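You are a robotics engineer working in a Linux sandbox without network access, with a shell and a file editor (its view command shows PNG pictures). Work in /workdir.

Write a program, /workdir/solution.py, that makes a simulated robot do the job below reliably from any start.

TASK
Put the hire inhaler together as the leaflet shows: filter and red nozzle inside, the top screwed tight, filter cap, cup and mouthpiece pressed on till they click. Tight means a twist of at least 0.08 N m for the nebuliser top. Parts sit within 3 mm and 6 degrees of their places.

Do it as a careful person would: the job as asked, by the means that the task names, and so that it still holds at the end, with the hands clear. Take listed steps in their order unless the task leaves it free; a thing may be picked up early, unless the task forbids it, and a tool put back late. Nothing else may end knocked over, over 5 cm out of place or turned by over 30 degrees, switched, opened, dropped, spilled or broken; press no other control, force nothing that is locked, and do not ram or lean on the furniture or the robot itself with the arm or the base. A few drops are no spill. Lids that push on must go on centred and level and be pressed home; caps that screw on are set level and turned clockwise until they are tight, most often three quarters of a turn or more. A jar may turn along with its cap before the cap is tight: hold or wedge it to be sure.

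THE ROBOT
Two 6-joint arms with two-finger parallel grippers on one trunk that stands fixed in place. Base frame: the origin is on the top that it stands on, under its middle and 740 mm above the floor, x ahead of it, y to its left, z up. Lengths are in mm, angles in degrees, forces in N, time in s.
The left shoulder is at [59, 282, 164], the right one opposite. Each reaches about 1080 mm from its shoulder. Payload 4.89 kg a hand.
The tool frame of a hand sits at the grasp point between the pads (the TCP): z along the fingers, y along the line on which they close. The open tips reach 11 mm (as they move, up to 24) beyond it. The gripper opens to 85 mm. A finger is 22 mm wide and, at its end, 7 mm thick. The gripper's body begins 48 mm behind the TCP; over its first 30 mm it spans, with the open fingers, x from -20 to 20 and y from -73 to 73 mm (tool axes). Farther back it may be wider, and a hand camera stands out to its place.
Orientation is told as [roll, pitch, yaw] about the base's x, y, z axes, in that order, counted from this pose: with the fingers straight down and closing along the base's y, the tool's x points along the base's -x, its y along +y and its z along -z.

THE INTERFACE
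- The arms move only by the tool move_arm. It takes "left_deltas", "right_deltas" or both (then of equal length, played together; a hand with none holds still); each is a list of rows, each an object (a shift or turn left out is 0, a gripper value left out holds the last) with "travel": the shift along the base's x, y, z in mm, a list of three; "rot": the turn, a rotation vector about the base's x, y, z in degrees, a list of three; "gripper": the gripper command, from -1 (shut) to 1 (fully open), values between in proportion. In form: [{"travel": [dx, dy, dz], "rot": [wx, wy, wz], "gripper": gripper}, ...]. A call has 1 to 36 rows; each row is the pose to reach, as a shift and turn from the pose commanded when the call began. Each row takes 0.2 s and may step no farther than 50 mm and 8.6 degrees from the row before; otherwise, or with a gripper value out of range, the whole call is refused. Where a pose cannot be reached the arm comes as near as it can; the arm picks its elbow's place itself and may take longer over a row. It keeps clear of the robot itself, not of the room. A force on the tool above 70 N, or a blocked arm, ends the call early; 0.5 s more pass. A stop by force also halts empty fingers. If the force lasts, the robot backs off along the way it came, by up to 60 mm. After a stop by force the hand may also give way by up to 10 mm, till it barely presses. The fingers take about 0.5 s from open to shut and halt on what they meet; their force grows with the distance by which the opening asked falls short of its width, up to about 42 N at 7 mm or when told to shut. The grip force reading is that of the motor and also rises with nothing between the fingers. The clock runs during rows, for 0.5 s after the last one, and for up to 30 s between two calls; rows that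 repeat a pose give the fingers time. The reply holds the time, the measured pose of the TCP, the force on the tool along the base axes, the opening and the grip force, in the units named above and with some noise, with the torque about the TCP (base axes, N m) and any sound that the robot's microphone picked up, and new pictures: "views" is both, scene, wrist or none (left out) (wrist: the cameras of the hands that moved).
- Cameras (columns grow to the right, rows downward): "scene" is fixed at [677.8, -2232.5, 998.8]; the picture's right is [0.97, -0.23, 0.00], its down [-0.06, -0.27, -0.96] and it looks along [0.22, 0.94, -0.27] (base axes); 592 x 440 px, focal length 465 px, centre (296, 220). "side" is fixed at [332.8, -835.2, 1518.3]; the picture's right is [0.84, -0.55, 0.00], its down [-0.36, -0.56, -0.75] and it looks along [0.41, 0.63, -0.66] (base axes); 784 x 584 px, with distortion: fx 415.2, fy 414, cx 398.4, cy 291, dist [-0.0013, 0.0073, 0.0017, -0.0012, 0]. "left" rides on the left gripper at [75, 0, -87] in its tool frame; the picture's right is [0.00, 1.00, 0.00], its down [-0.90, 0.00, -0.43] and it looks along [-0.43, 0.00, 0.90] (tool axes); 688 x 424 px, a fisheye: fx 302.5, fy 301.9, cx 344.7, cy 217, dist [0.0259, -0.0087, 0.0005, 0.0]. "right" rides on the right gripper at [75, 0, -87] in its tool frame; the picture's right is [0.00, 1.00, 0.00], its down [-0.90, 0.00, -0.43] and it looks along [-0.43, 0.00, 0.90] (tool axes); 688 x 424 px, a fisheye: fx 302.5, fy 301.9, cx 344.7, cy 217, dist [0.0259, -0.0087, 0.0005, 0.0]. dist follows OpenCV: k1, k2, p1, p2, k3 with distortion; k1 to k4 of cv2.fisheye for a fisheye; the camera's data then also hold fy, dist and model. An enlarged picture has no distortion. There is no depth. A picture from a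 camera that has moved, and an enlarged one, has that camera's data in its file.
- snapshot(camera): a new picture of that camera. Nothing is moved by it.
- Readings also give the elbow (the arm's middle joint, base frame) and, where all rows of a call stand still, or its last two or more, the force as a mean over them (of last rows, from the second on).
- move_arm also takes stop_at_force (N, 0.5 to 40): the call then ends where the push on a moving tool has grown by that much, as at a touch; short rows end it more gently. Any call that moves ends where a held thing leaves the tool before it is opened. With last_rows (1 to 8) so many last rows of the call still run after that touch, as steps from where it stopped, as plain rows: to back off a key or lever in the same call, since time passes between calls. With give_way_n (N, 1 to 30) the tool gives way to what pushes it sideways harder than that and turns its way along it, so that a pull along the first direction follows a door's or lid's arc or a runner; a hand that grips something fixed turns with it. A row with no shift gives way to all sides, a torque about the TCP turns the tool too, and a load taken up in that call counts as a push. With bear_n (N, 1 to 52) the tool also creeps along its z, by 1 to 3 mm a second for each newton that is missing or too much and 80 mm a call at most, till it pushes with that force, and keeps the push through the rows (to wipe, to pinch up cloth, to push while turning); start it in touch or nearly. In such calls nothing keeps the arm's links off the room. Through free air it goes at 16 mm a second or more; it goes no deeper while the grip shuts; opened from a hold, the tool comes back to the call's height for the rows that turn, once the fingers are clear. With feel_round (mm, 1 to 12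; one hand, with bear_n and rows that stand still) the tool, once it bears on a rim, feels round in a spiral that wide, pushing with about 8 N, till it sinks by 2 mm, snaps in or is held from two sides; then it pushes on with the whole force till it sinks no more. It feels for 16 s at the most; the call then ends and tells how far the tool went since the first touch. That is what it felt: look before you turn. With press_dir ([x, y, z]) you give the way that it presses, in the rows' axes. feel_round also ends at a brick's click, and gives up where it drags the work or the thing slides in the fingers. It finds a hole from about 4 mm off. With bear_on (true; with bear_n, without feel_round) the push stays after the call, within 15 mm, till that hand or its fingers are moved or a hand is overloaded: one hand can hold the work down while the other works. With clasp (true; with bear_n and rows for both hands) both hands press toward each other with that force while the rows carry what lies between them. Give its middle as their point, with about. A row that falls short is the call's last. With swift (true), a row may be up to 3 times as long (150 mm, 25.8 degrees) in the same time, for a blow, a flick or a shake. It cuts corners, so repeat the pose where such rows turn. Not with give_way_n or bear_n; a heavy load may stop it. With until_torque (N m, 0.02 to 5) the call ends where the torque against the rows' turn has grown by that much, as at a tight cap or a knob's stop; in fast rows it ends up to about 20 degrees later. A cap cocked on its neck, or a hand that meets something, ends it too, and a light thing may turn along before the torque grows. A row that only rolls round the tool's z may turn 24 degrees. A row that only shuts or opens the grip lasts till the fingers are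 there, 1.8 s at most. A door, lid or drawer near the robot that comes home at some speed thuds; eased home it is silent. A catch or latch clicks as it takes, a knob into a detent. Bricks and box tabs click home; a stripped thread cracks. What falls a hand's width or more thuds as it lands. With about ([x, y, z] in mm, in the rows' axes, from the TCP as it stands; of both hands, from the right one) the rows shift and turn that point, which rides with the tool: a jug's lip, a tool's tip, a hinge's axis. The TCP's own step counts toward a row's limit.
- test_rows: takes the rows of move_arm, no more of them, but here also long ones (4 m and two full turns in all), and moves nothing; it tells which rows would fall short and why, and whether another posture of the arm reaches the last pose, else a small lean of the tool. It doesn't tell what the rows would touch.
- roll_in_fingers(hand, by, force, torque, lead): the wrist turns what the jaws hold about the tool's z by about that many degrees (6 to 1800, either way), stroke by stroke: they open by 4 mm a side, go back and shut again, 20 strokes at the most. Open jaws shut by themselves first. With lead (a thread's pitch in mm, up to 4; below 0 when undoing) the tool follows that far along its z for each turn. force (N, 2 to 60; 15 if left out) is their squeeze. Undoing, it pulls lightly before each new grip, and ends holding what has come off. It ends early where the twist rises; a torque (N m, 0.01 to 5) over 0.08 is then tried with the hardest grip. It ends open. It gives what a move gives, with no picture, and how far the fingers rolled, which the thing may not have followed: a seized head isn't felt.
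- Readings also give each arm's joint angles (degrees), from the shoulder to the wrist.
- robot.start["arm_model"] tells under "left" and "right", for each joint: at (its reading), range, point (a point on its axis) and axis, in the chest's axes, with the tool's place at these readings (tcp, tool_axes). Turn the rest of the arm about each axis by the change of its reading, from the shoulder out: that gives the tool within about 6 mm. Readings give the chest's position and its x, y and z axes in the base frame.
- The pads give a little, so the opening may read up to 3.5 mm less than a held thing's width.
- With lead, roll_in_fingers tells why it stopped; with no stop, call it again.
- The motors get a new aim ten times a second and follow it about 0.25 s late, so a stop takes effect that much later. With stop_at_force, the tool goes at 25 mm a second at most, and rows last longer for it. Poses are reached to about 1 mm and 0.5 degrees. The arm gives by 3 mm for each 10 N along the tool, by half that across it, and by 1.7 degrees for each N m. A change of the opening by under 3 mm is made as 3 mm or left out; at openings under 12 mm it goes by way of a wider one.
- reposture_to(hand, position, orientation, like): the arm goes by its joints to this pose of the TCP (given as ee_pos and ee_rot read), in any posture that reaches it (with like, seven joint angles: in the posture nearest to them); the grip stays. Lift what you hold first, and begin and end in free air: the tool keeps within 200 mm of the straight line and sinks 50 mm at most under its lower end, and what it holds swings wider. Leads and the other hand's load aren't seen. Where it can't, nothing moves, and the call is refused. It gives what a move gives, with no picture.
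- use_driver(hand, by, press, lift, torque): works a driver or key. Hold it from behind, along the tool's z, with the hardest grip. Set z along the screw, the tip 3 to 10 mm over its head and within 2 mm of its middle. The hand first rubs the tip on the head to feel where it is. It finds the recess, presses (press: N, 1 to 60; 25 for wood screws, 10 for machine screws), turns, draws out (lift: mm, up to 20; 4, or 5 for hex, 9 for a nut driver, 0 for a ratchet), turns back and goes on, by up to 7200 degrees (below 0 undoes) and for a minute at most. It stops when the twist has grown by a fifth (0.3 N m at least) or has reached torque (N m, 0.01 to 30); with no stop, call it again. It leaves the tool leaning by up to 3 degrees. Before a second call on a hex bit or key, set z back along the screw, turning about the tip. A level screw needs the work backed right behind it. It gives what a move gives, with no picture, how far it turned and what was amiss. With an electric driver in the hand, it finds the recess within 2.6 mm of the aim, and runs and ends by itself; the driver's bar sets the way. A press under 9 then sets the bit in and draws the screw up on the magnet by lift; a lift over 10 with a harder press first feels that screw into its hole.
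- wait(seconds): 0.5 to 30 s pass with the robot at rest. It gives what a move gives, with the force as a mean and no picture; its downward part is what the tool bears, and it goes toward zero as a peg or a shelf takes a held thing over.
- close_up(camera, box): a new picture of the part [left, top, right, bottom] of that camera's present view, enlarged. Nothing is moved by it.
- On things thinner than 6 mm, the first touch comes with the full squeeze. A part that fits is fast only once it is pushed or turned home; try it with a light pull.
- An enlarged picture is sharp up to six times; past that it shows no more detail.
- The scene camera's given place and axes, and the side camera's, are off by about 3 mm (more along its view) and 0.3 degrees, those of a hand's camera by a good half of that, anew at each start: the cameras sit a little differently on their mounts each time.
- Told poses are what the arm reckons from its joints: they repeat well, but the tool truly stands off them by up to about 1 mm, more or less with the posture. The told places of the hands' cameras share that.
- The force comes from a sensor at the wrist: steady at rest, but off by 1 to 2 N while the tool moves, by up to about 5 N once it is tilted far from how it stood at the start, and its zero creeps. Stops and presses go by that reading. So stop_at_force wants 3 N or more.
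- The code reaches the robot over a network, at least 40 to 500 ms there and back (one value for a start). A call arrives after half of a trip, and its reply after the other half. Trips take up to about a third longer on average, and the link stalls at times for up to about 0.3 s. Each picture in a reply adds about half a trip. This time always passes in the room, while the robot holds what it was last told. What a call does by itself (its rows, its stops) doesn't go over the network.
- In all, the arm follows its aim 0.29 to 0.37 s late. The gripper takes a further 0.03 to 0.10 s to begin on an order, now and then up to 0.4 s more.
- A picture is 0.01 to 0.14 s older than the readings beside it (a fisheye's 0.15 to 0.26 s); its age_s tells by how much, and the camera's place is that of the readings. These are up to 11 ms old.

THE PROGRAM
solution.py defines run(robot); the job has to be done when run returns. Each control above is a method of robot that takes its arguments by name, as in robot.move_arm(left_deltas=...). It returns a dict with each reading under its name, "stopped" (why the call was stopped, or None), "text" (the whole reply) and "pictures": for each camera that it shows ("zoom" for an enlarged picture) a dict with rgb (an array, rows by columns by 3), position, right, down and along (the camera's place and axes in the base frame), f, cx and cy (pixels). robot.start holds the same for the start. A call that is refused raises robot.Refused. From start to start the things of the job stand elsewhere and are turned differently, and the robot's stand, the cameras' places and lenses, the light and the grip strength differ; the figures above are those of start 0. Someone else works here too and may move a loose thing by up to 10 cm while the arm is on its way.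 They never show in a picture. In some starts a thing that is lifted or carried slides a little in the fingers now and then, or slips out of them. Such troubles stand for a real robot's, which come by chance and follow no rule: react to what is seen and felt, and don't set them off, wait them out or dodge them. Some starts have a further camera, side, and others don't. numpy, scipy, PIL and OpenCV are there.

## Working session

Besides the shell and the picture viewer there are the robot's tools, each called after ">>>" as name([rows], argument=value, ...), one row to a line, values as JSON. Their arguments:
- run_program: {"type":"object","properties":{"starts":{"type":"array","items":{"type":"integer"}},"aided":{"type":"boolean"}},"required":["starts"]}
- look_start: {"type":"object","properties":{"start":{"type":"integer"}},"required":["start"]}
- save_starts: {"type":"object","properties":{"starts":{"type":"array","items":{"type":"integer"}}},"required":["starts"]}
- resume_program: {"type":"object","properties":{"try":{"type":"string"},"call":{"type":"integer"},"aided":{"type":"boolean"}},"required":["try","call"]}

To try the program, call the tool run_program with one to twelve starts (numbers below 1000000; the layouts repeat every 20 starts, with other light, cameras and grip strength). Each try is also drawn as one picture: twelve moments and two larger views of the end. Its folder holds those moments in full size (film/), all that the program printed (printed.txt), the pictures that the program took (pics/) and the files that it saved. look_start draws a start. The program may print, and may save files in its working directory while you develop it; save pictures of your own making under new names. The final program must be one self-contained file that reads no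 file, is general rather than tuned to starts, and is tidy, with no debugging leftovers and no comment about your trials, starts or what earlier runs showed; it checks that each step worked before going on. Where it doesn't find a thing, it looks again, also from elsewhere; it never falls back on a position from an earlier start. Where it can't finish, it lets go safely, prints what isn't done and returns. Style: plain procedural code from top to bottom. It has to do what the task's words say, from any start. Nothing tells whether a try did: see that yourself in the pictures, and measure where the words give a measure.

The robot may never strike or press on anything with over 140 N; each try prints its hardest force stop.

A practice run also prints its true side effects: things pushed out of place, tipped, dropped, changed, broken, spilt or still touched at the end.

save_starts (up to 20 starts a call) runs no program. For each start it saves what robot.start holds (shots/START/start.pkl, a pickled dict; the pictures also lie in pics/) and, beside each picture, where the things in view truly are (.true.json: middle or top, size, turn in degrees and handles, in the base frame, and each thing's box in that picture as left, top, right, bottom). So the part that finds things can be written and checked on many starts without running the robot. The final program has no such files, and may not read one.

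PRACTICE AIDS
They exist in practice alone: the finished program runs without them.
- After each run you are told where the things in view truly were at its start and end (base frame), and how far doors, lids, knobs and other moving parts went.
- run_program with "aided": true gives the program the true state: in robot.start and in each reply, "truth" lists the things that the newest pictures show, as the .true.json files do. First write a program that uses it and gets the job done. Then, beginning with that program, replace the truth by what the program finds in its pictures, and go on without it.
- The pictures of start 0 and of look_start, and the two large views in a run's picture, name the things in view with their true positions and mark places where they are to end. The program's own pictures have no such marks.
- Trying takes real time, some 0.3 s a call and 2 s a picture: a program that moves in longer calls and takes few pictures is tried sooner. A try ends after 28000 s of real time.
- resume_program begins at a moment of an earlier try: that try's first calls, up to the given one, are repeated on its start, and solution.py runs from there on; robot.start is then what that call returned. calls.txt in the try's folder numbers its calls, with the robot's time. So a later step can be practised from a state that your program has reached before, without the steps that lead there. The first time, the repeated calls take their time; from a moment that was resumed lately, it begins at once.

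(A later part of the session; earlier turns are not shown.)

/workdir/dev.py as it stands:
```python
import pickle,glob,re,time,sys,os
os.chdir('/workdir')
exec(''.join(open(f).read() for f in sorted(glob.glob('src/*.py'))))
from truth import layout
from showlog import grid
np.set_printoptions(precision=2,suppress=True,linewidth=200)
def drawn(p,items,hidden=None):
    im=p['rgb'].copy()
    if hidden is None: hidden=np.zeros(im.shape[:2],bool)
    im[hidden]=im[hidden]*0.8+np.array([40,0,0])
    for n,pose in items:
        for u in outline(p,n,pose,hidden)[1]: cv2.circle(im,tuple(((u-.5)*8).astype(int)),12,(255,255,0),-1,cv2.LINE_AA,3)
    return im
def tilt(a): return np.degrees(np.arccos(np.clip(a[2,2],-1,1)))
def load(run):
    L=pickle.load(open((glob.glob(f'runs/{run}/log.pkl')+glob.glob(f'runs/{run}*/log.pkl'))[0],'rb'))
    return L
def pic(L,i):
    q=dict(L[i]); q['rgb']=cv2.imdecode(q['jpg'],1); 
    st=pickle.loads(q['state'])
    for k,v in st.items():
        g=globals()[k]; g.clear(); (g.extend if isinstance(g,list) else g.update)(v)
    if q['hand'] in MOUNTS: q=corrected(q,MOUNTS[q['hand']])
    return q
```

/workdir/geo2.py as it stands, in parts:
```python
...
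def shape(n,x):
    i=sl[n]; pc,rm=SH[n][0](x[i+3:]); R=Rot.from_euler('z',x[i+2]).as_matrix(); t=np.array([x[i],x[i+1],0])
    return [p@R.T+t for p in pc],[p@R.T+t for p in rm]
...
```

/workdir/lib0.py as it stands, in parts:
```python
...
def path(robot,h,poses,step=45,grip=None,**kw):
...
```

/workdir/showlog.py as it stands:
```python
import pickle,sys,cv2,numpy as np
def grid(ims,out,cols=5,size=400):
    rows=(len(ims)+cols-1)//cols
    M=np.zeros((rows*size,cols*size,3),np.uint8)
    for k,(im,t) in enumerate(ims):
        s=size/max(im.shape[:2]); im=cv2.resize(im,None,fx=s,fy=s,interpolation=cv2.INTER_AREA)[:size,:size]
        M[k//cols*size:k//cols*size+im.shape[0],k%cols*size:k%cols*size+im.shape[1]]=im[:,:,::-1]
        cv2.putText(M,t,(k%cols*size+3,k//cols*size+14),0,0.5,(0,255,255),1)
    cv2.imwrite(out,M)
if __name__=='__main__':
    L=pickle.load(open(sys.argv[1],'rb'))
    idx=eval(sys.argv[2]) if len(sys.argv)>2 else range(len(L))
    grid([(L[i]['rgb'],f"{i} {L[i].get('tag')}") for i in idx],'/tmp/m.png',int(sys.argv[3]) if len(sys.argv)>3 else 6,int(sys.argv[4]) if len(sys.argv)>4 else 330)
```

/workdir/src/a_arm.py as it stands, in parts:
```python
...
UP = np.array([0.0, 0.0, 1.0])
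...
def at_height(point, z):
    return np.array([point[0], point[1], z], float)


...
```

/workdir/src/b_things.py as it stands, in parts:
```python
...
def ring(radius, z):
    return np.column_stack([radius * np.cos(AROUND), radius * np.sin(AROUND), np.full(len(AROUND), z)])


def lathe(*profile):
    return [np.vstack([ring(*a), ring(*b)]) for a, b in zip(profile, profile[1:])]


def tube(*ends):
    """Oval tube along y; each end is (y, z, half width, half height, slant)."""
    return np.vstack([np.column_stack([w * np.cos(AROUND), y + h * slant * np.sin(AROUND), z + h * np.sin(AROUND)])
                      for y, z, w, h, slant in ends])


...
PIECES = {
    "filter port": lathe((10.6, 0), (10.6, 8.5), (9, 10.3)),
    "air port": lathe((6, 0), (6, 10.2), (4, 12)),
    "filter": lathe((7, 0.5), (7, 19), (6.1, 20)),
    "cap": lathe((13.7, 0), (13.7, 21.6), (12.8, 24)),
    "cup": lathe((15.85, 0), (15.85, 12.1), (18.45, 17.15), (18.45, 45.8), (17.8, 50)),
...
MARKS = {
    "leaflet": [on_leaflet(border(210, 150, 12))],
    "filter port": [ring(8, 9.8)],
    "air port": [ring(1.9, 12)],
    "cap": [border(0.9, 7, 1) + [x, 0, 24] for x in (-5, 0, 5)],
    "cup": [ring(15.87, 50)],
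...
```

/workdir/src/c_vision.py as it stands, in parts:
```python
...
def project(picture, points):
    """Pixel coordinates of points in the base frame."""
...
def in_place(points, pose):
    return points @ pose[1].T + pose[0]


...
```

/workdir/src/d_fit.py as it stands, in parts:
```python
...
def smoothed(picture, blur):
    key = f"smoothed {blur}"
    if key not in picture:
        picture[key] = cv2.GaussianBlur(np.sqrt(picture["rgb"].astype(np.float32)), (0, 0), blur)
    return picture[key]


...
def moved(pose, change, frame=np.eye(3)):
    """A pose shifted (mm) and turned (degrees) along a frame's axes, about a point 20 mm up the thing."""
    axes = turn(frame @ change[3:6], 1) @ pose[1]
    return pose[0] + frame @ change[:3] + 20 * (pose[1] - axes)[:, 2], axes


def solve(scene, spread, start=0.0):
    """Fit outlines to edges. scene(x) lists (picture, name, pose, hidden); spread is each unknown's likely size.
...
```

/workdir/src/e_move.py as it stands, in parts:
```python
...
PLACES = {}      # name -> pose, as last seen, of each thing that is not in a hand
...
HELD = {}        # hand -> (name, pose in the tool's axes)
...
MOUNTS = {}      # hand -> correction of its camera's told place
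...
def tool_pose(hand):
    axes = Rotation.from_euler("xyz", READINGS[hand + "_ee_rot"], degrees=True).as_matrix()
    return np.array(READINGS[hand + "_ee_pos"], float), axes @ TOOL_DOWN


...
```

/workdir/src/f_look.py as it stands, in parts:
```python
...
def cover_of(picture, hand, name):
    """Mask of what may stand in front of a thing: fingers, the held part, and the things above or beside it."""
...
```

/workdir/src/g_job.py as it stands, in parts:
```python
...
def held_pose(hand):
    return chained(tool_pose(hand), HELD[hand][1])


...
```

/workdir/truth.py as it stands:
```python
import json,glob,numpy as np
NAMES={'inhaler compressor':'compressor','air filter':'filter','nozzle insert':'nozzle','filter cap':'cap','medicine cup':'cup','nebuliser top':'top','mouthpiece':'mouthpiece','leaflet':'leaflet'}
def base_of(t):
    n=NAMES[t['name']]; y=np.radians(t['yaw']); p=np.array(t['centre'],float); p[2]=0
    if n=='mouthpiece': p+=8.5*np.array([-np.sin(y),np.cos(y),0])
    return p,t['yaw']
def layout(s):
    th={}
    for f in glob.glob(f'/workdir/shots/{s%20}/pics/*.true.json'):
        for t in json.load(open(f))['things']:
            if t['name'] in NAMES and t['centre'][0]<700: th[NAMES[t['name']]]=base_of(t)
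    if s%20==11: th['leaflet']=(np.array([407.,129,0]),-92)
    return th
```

View /tmp/m.png

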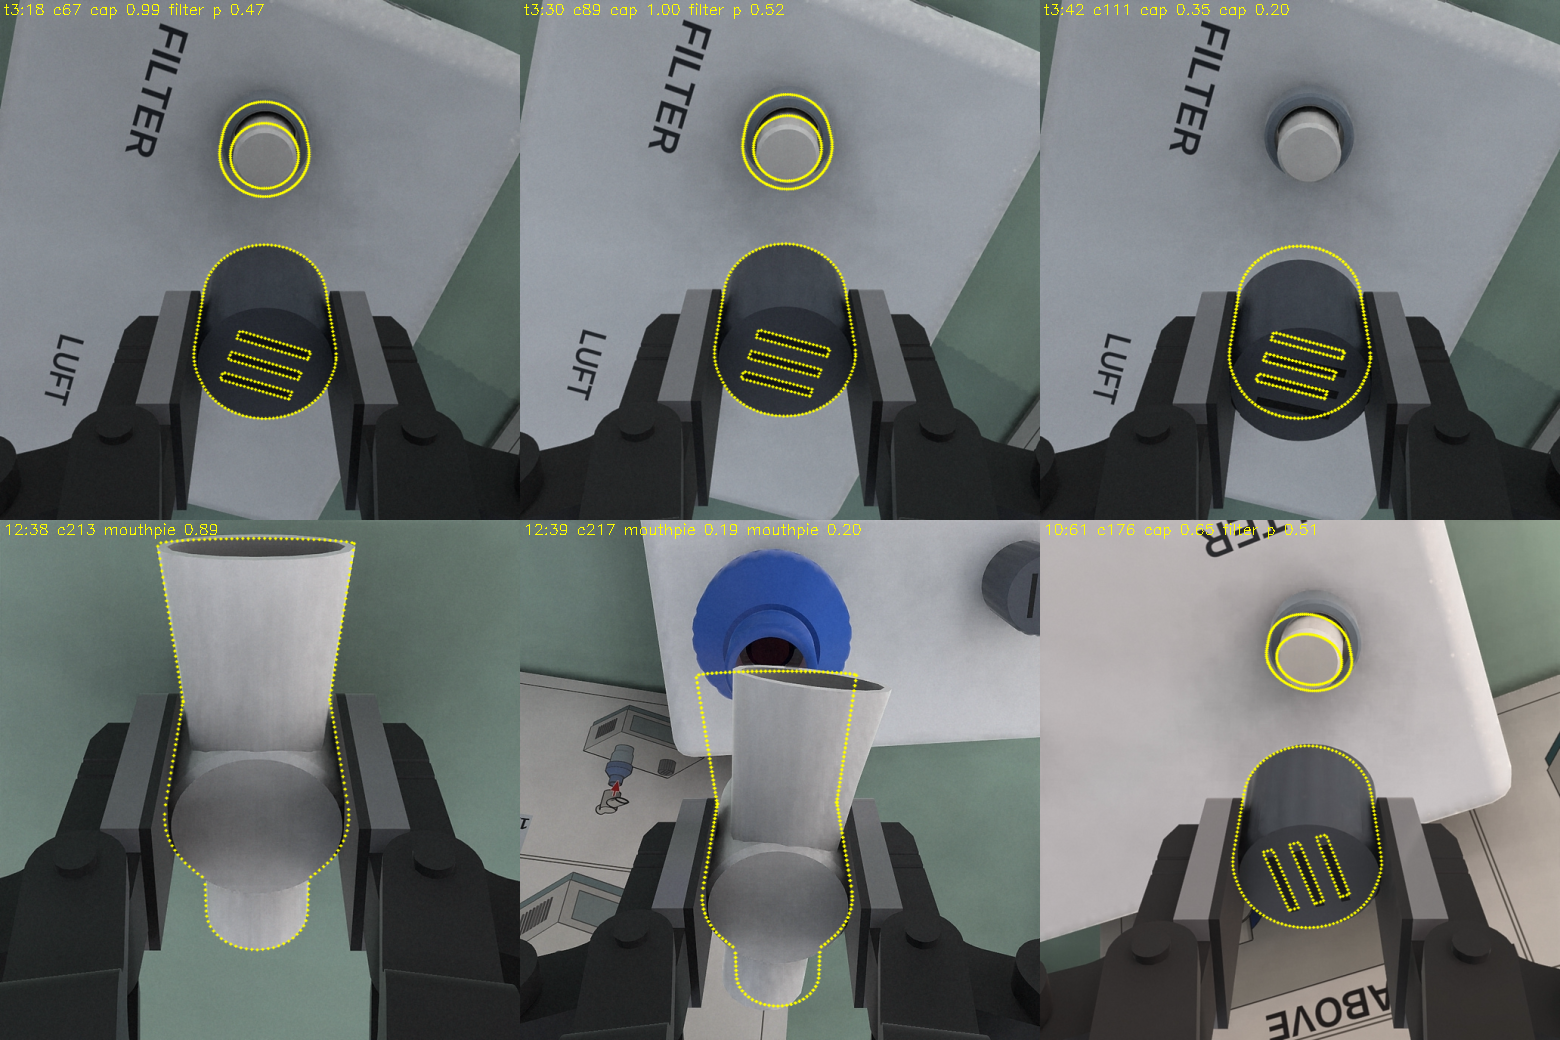

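```bash
cd /workdir && sed -n 160,183p runs/017_start6/printed.txt >/dev/null; grep -E '^\[1(6[4-9]|7|8[0-2])' runs/017_start6/printed.txt | grep -v nozzle | cut -c1-120; cat > solution.py <<'EOF'
import numpy as np
def run(robot):
    def show(tag, r):
        t={x['name']:x for x in r.get('truth') or []}
        print(tag, r['right_ee_rot'], r['right_ee_pos'], 'M', r['right_moment'], 'F', r['right_wrist_force'], 'w', r['right_width'], r['right_finger_force'], [(t[n]['yaw'], t[n]['tilt'], *t[n]['centre']) for n in t if n in ('nebuliser top','inhaler compressor')], r['stopped'] or '')
    show('start', robot.start)
    for k in range(8):
        r = robot.move_arm(right_deltas=[{'rot':[0,0,-5*j],'travel':[0,0,-(1.2 if k==0 else 0)-5*j/120]} for j in range(1,5)], views='wrist' if k==0 else 'none')
        show(k, r)
EOF
```

```text
[164   262s]       TRUE top (348.0, 107.0, 166.0, 45.0, 0)
[165   264s]       TRUE top (347.0, 108.0, 162.0, 45.0, 0)
[166   265s]       TRUE compressor (328.0, 73.0, 43.0, 61.0, 0)
[166   265s]       TRUE filter (305.0, 30.0, 84.0, 26.0, 0)
[166   265s]       TRUE cap (305.0, 31.0, 86.0, 61.0, 0)
[166   265s]       TRUE cup (348.0, 108.0, 99.0, 51.0, 0)
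[166   265s]       TRUE top (348.0, 108.0, 142.0, 45.0, 0)
[167   271s]    bear 6 {} grip 120.5:0(1) 120.5:5(1) 
[170   275s]       TRUE top (348.0, 107.0, 142.0, 45.0, 0)
[171   276s]       TRUE top (348.0, 108.0, 140.0, -115.0, 0)
[175   292s]       TRUE compressor (329.0, 73.0, 43.0, 61.0, 0)
[175   292s]       TRUE filter (306.0, 30.0, 84.0, 26.0, 0)
[175   292s]       TRUE cup (348.0, 107.0, 99.0, 51.0, 0)
[175   292s]       TRUE top (348.0, 107.0, 140.0, -116.0, 0)
[176   293s]       TRUE filter (306.0, 31.0, 84.0, 26.0, 0)
[176   293s]       TRUE cup (348.0, 108.0, 99.0, 51.0, 0)
[176   293s]       TRUE top (348.0, 108.0, 139.0, 83.0, 0)
[177   301s]       TRUE filter (306.0, 30.0, 84.0, 26.0, 0)
[177   301s]       TRUE cup (348.0, 107.0, 99.0, 51.0, 0)
[177   301s]       TRUE top (348.0, 107.0, 139.0, 83.0, 0)
[181   311s]       TRUE compressor (334.0, 74.0, 43.0, 65.0, 0)
[181   311s]       TRUE filter (314.0, 31.0, 84.0, 30.0, 0)
[181   311s]       TRUE cap (313.0, 31.0, 86.0, 65.0, 0)
[181   311s]       TRUE cup (351.0, 110.0, 99.0, 54.0, 0)
[181   311s]       TRUE top (351.0, 110.0, 138.0, -77.0, 0)
[182   320s]    screw right (-192.0, 50, 160) 0.03 1N/-0.01 4N/0.01 0N/-0.02 0N/-0.01 4N/0.00 -0N/-0.02 -0N/-0.02 3N/0.0
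```

>>> resume_program(try="017_start6", call=180, aided=true)

```text
start 6: the program ran to its end; ended at 323 s after 8 calls; force stops 0; side effects: ih top is still touched; picture: runs/018_start6/film.png
truly, at the start (base frame, mm): inhaler compressor middle [328.0, 72.0, 43.0], turned 61.0 degrees; air filter middle [217.0, -86.0, 10.0], turned 15.0 degrees; nozzle insert middle [240.0, -43.0, 23.0], turned 21.0 degrees; filter cap middle [162.0, -62.0, 12.0], turned 81.0 degrees; medicine cup middle [504.0, 173.0, 25.0], turned 40.0 degrees; nebuliser top middle [362.0, 246.0, 21.0], turned 54.0 degrees; mouthpiece middle [548.0, 96.0, 19.0], turned 61.0 degrees; leaflet middle [182.0, 257.0, 133.0], turned 52.0 degrees
truly, at the end (base frame, mm): inhaler compressor middle [334.0, 74.0, 43.0], turned 65.0 degrees; air filter middle [314.0, 31.0, 84.0], turned 30.0 degrees; nozzle insert middle [351.0, 110.0, 115.0], turned 26.0 degrees; filter cap middle [313.0, 31.0, 86.0], turned 65.0 degrees; medicine cup middle [351.0, 110.0, 99.0], turned 55.0 degrees; nebuliser top middle [351.0, 111.0, 138.0], turned -76.0 degrees; mouthpiece middle [548.0, 96.0, 19.0], turned 61.0 degrees; leaflet middle [182.0, 257.0, 133.0], turned 52.0 degrees
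start [0.1, 0.5, 49.8] [350.3, 110.0, 143.5] M [-0.09, 0.0, -0.04] F [0.2, 0.8, 0.1] w 43.5 24.4 [(61.0, 0, 329.0, 73.0, 43.0), (83.0, 0, 348.0, 107.0, 139.0)] 
0 [-0.2, 0.5, 29.9] [350.8, 109.3, 143.5] M [-0.17, -0.06, 0.02] F [2.3, -1.4, 1.8] w 43.5 24.1 [(61.0, 0, 329.0, 73.0, 43.0), (63.0, 0, 348.0, 108.0, 139.0)] 
1 [-0.2, 0.3, 9.6] [351.2, 108.1, 142.9] M [-0.15, -0.04, 0.01] F [3.6, -5.6, 3.3] w 43.5 23.8 [(61.0, 0, 329.0, 73.0, 43.0), (43.0, 0, 348.0, 108.0, 139.0)] 
2 [-0.2, 0.2, -10.3] [351.2, 107.0, 142.8] M [-0.22, 0.01, 0.01] F [1.9, -9.0, 4.0] w 43.5 23.9 [(61.0, 0, 329.0, 73.0, 43.0), (23.0, 0, 348.0, 108.0, 138.0)] 
3 [-0.2, 0.2, -30.3] [351.5, 106.6, 142.6] M [-0.31, -0.13, 0.04] F [1.0, -10.3, 4.0] w 43.5 24.4 [(62.0, 0, 330.0, 73.0, 43.0), (3.0, 0, 349.0, 108.0, 138.0)] 
4 [0.0, 0.1, -50.2] [351.4, 106.5, 142.4] M [-0.29, 0.02, -0.01] F [4.4, -9.6, 3.6] w 43.5 23.7 [(63.0, 0, 331.0, 73.0, 43.0), (-17.0, 0, 349.0, 109.0, 138.0)] 
5 [0.0, 0.1, -70.1] [351.1, 106.9, 142.3] M [-0.25, 0.0, 0.01] F [1.4, -10.9, 3.9] w 43.5 24.0 [(64.0, 0, 333.0, 74.0, 43.0), (-36.0, 0, 350.0, 110.0, 138.0)] 
6 [0.4, 0.1, -90.4] [350.6, 107.4, 142.1] M [-0.19, 0.07, -0.02] F [1.2, -8.2, 3.3] w 43.5 23.7 [(65.0, 0, 334.0, 74.0, 43.0), (-57.0, 0, 351.0, 111.0, 138.0)] 
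7 [0.3, 0.1, -110.2] [349.5, 107.5, 142.0] M [-0.22, 0.06, 0.01] F [-2.9, -5.7, 3.7] w 43.5 23.9 [(65.0, 0, 334.0, 74.0, 43.0), (-76.0, 0, 351.0, 111.0, 138.0)]
```

```bash
cd /workdir && cat > /tmp/a.py <<'EOF'
import sys; sys.path.insert(0,'/workdir')
from dev import *
L=load('017_start6')
for i in range(28,37):
    p=pic(L,i); print(i,p['call'],p['hand'],PLACES['air port'][0],tool_pose('right')[0],[f[0] for f in p['fits']], PLACES.get('top',[0])[0], p['truth'].get('cup'))
EOF
python3 /tmp/a.py; sed -n 167,183p runs/017_start6/calls.txt | tr '\n' ';'
```

```text
28 133 right [348.33 107.8   74.  ] [240.4 -42.6  60.1] ['nozzle'] [364.56 246.4    0.  ] (348.0, 107.0, 99.0, 51.0, 0)
29 137 right [348.33 107.8   74.  ] [356.7 135.6 193.6] ['nozzle', 'cup'] [364.56 246.4    0.  ] (348.0, 107.0, 99.0, 51.0, 0)
30 151 right [348.49 107.47  74.  ] [358.4 135.4 182. ] ['nozzle'] [364.56 246.4    0.  ] (348.0, 107.0, 99.0, 51.0, 0)
31 155 right [348.49 107.47  74.  ] [364.5 246.2 115.3] ['top'] [364.56 246.4    0.  ] (348.0, 107.0, 99.0, 51.0, 0)
32 159 right [348.49 107.47  74.  ] [362.4 246.5  25.8] ['top'] 0 (348.0, 107.0, 99.0, 51.0, 0)
33 163 right [348.49 107.47  74.  ] [347.  138.2 174.1] ['top', 'cup'] 0 (348.0, 107.0, 99.0, 51.0, 0)
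34 189 right [348.51 107.57  74.  ] [409.8  72.5 122.7] [] [348.51 107.57 116.5 ] (351.0, 110.0, 99.0, 54.0, 0)
35 215 right [348.51 107.57  74.  ] [543.5  99.3 114.6] ['mouthpiece'] [348.51 107.57 116.  ] (349.0, 108.0, 99.0, 54.0, 0)
36 219 right [348.51 107.57  74.  ] [540.1  99.9  36.3] ['mouthpiece'] [348.51 107.57 116.  ] (349.0, 108.0, 99.0, 54.0, 0)
167 270.8 s move_arm;168 272.6 s move_arm;169 274.8 s move_arm;170 276.1 s move_arm;171 284.0 s move_arm;172 285.8 s move_arm;173 290.7 s move_arm;174 292.0 s move_arm;175 293.4 s move_arm;176 301.3 s move_arm;177 303.0 s move_arm;178 308.0 s move_arm;179 309.3 s move_arm;180 310.6 s move_arm;181 318.6 s move_arm;182 320.3 s move_arm;183 322.1 s move_arm;
```

```bash
cd /workdir && cat > t_held.py <<'EOF'
from dev import *
rng=np.random.default_rng(0)
res={}
for s in range(1,13):
    L=load(f'017_start{s}'); seen=set()
    for i,q in enumerate(L):
        if not any(f[3] is None for f in q['fits']): continue
        p=pic(L,i); hand=q['hand']; name=HELD[hand][0]
        kind='base' if held_pose(hand)[0][2]<5 else 'hover'
        if (name,kind) in seen or (s==12 and name=='mouthpiece' and kind=='hover'): continue
        seen.add((name,kind))
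        exp=held_pose(hand); frame=tool_pose(hand)[1]
        if kind=='base': exp=q['fits'][0][1]
        for mode in (0,1):
            hidden=cover_of(p,hand,name) if mode==0 else np.zeros(p['rgb'].shape[:2],bool)
            ch,sup=solve(lambda x:[(p,name,moved(exp,x,frame),hidden)],(30,.5,30,.3,30,3))
            foot=(moved(exp,ch,frame)[0]-exp[0])@frame
            res.setdefault((name,kind,mode),[]).append((foot[0],foot[2],ch[4],sup))
for k in sorted(res):
    r=np.array(res[k]); print(k,len(r),'mean',r.mean(0),'sd',r.std(0),'minsup',r[:,3].min().round(2))
EOF
time python3 t_held.py
```

```text
('cap', 'base', 0) 12 mean [0.02 0.03 0.15 0.95] sd [0.19 0.3  0.08 0.02] minsup 0.91
('cap', 'base', 1) 12 mean [-0.07  0.18  0.25  0.9 ] sd [0.19 0.3  0.12 0.02] minsup 0.86
('cap', 'hover', 0) 12 mean [0.02 0.23 0.19 0.98] sd [0.25 0.29 0.09 0.01] minsup 0.96
('cap', 'hover', 1) 12 mean [-0.05  0.36  0.31  0.93] sd [0.24 0.26 0.11 0.02] minsup 0.88
('cup', 'base', 0) 10 mean [-0.03  0.04  0.01  0.97] sd [0.09 0.1  0.01 0.01] minsup 0.96
('cup', 'base', 1) 10 mean [-0.06  0.08  0.01  0.89] sd [0.09 0.11 0.01 0.02] minsup 0.83
('cup', 'hover', 0) 10 mean [ 0.03 -0.07  0.06  0.96] sd [0.24 0.14 0.03 0.01] minsup 0.93
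('cup', 'hover', 1) 10 mean [-0.02 -0.02  0.06  0.86] sd [0.25 0.14 0.03 0.02] minsup 0.82
('filter', 'base', 0) 12 mean [ 1.11 -2.41 -3.23  0.96] sd [1.91 3.97 4.79 0.04] minsup 0.87
('filter', 'base', 1) 12 mean [ 0.37 -0.71 -0.57  0.88] sd [2.06 4.68 7.04 0.03] minsup 0.82
('filter', 'hover', 0) 12 mean [ 0.55 -0.91 -1.2   0.93] sd [1.66 3.54 4.59 0.04] minsup 0.85
('filter', 'hover', 1) 12 mean [-0.72  2.18  4.3   0.86] sd [2.08 4.91 8.32 0.05] minsup 0.78
('mouthpiece', 'base', 0) 9 mean [-0.15  0.08  0.02  0.88] sd [0.77 0.75 0.38 0.07] minsup 0.77
('mouthpiece', 'base', 1) 9 mean [-0.32  0.24 -0.17  0.72] sd [0.58 0.61 0.32 0.08] minsup 0.61
('mouthpiece', 'hover', 0) 8 mean [ 0.02 -0.11 -0.24  0.81] sd [0.71 0.91 1.33 0.03] minsup 0.76
('mouthpiece', 'hover', 1) 8 mean [-0.33  0.23 -0.31  0.73] sd [0.51 0.73 1.43 0.04] minsup 0.69
('nozzle', 'base', 0) 9 mean [ 0.29 -0.63 -0.24  0.91] sd [0.12 0.27 0.12 0.04] minsup 0.87
('nozzle', 'base', 1) 9 mean [ 0.35 -0.79 -0.36  0.82] sd [0.14 0.31 0.16 0.04] minsup 0.76
('nozzle', 'hover', 0) 9 mean [ 0.11 -0.32 -0.13  0.93] sd [0.27 0.31 0.11 0.02] minsup 0.88
('nozzle', 'hover', 1) 9 mean [ 0.06 -0.26 -0.17  0.78] sd [0.31 0.41 0.19 0.02] minsup 0.75
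('top', 'base', 0) 9 mean [-0.04  0.09  0.07  0.98] sd [0.08 0.14 0.08 0.01] minsup 0.95
('top', 'base', 1) 9 mean [-0.05  0.1   0.08  0.92] sd [0.09 0.14 0.08 0.01] minsup 0.9
('top', 'hover', 0) 9 mean [-0.13  0.05 -0.07  0.98] sd [0.23 0.27 0.08 0.01] minsup 0.96
('top', 'hover', 1) 9 mean [-0.13  0.07 -0.06  0.94] sd [0.23 0.27 0.09 0.01] minsup 0.92
real	0m4.108s
user	0m4.099s
sys	0m0.095s
```

```bash
cd /workdir && cat > t_held2.py <<'EOF'
from dev import *
data=[]
for s in range(1,13):
    L=load(f'017_start{s}')
    for i,q in enumerate(L):
        if not any(f[3] is None and f[0]=='filter' for f in q['fits']): continue
        p=pic(L,i); hand=q['hand']; name='filter'
        exp=held_pose(hand); frame=tool_pose(hand)[1]
        if exp[0][2]<5: exp=q['fits'][0][1]
        data.append((p,exp,frame,cover_of(p,hand,name)))
for mark in (None,(6.1,20),(6.5,19.8),(7,19),(6.8,19.4)):
    if mark: MARKS['filter']=[ring(*mark)]
    r=[]
    for p,exp,frame,hidden in data:
        ch,sup=solve(lambda x:[(p,'filter',moved(exp,x,frame),hidden)],(30,.5,30,.3,30,3))
        foot=(moved(exp,ch,frame)[0]-exp[0])@frame
        r.append((foot[0],foot[2],ch[4],sup))
    r=np.array(r); print(mark,len(r),'mean',r.mean(0),'sd',r.std(0),'minsup',r[:,3].min().round(2))
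ims=[]
for p,exp,frame,hidden in data[:24]:
    c=project(p,in_place(10*UP,exp)).astype(int); h=int(p['f']*16/np.linalg.norm(exp[0]-p['position']))
    ims.append((cv2.resize(p['rgb'][max(c[1]-h,0):c[1]+h,c[0]-h:c[0]+h],(300,300),interpolation=cv2.INTER_CUBIC),''))
grid(ims,'/tmp/m.png',6,280)
EOF
python3 t_held2.py
```

```text
None 27 mean [ 0.87 -1.78 -2.4   0.95] sd [1.71 3.64 4.57 0.05] minsup 0.85
(6.1, 20) 27 mean [ 0.36 -0.69 -0.82  0.87] sd [0.4  0.49 0.13 0.03] minsup 0.79
(6.5, 19.8) 27 mean [-0.66  1.48  1.57  0.91] sd [0.41 0.52 0.16 0.05] minsup 0.77
(7, 19) 27 mean [-0.78  1.85  2.54  0.91] sd [0.89 1.97 2.88 0.05] minsup 0.79
(6.8, 19.4) 27 mean [-0.49  1.12  1.16  0.91] sd [1.   2.15 2.85 0.04] minsup 0.79
```

View /tmp/m.png

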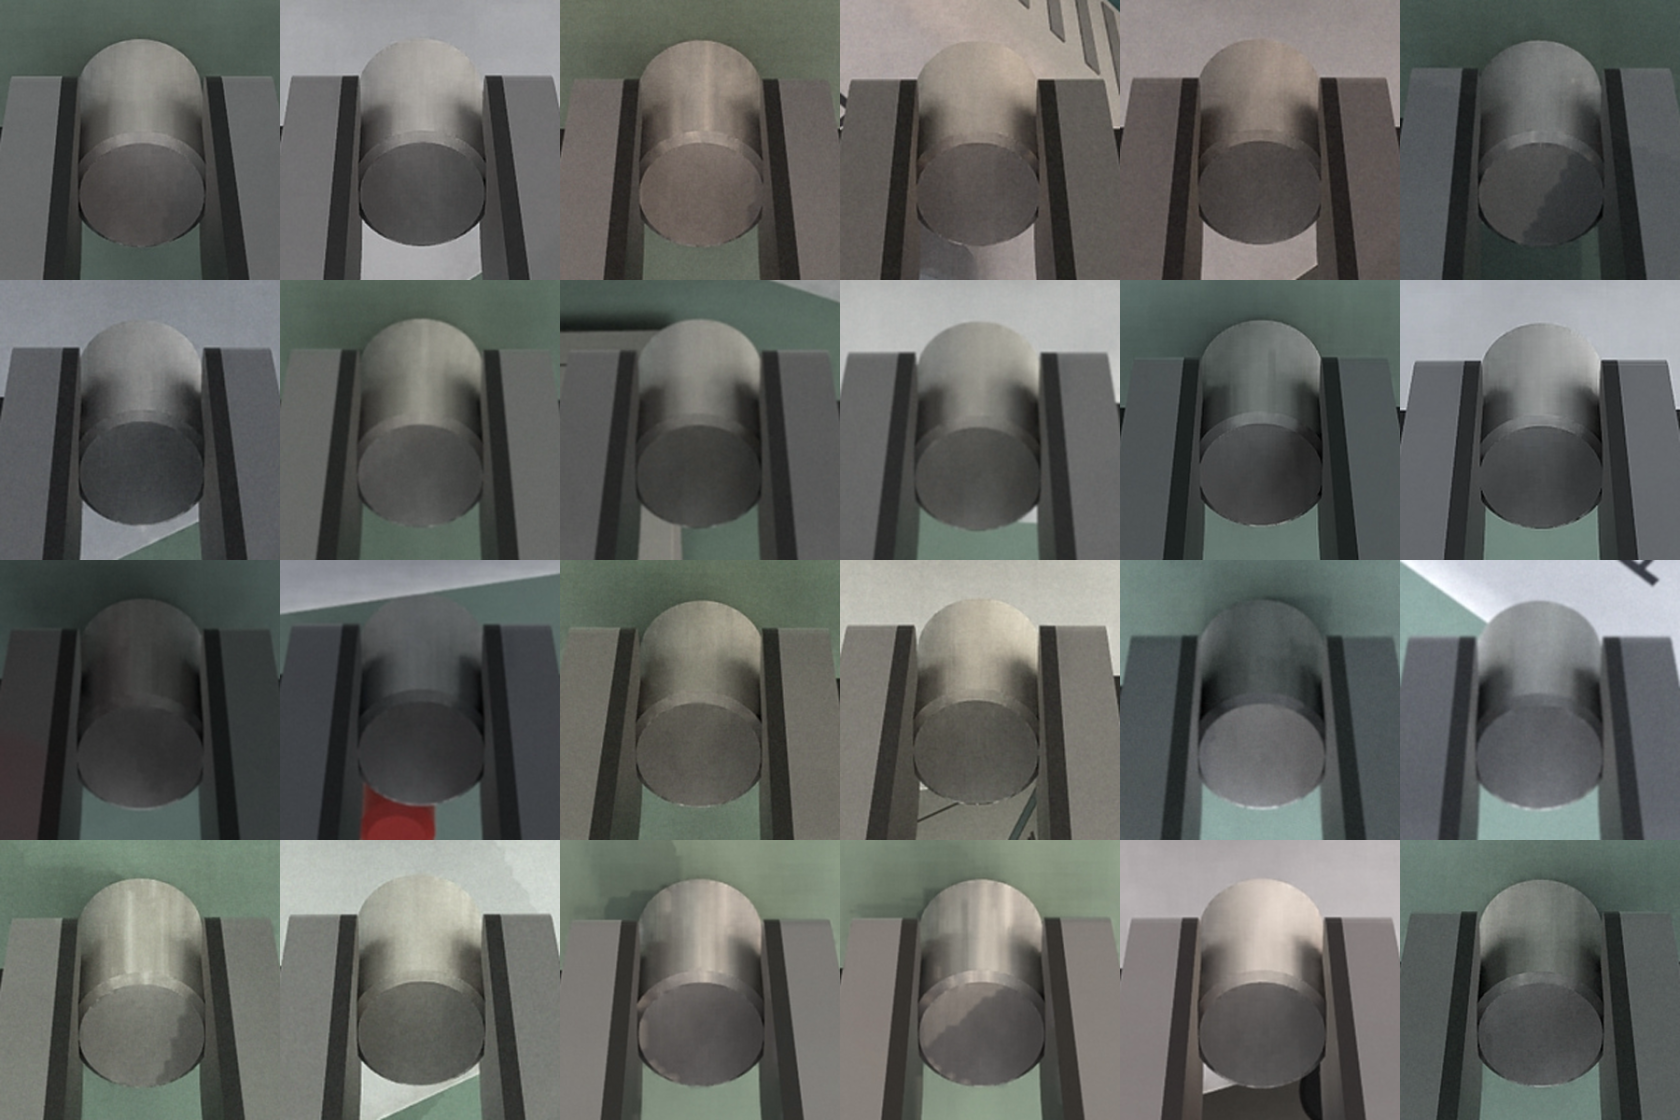

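```bash
cd /workdir && ls runs/017_start1 runs/017_start1/pics | head -20; cat > t_mouth.py <<'EOF'
from dev import *
data=[]
for run in ['015_start0']+[f'017_start{s}' for s in (1,2,4,5,6,8,9,11,12)]:
    L=load(run)
    for i,q in enumerate(L):
        f=[f for f in q['fits'] if f[0]=='mouthpiece']
        if not f or f[0][2]<0.6: continue
        p=pic(L,i); hand=q['hand']
        if hand not in MOUNTS: continue
        p.pop('jpg'); hid=cover_of(p,hand,'mouthpiece'); smoothed(p,1.2); p['rgb']=p['rgb'][:,:,:1]
        data.append([p,f[0][1],hid,(3,3,0.3,0,0,5) if f[0][1][0][2]<5 else (3,3,1,0.7,0.7,5)])
print(len(data))
par=np.array([26.4,10.6,6.5, -43.1,31.6,12.9,5.3,-0.2, 26.15,9,26.85, 14,34.7,12.4,37])
def setp(a):
    PIECES['mouthpiece']=lathe((a[11],0),(a[11],a[12]),(a[13],a[14]))+[tube((-10,a[0],a[1],a[2],-0.2),tuple(a[3:8])),tube((10,a[8],a[9],a[9],0),(a[10],a[8],a[9],a[9],0))]
def ev(a,update=False):
    setp(a); r=[]
    for d in data:
        p,pose,hid,sp=d
        ch,sup=solve(lambda x:[(p,'mouthpiece',moved(pose,x),hid)],sp)
        if update: d[1]=(at_height(moved(pose,ch)[0],pose[0][2]),moved(pose,ch*[1,1,1,0,0,1])[1])
        r.append(sup)
    return np.array(r)
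best=ev(par,True); print(best.mean(),best.min())
steps=np.array([.8,.4,.6,.8,.8,.3,.6,.15,.5,.25,.5,.2,.6,.5,.4])
t=time.time()
for rnd in range(4):
    for k in range(len(par)):
        for sgn in (1,-1):
            a=par.copy(); a[k]+=sgn*steps[k]; r=ev(a)
            if r.mean()>best.mean()+0.001: par,best=a,r; break
    best=ev(par,True); print(rnd,par.tolist(),best.mean().round(3),best.min().round(2),round(time.time()-t),flush=True)
    if rnd: steps*=0.6
EOF
timeout 560 python3 t_mouth.py
```

```text
runs/017_start1:
calls.txt
film
film.png
log.pkl
pics
printed.txt
solution.py

runs/017_start1/pics:
000_left.json
000_left.png
000_right.json
000_right.png
000_scene.json
000_scene.png
000_side.json
000_side.png
005_left.json
005_left.png
37
0.8629659382072655 0.7056196331977844
0 [25.599999999999998, 10.6, 5.9, -43.1, 31.6, 12.9, 5.3, -0.05000000000000002, 26.15, 9.0, 26.85, 14.0, 34.7, 12.4, 37.0] 0.878 0.7 13
1 [26.4, 10.6, 5.300000000000001, -43.9, 32.4, 12.9, 4.7, -0.05000000000000002, 26.15, 9.0, 26.85, 14.0, 34.7, 12.4, 37.0] 0.906 0.72 24
2 [26.4, 10.6, 5.300000000000001, -43.9, 32.4, 12.9, 4.7, -0.05000000000000002, 26.15, 9.0, 26.85, 14.12, 34.7, 12.4, 37.0] 0.91 0.69 37
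3 [26.4, 10.6, 5.300000000000001, -43.9, 32.687999999999995, 12.9, 4.7, -0.05000000000000002, 26.15, 9.0, 26.85, 14.12, 34.7, 12.4, 37.0] 0.913 0.72 50
```

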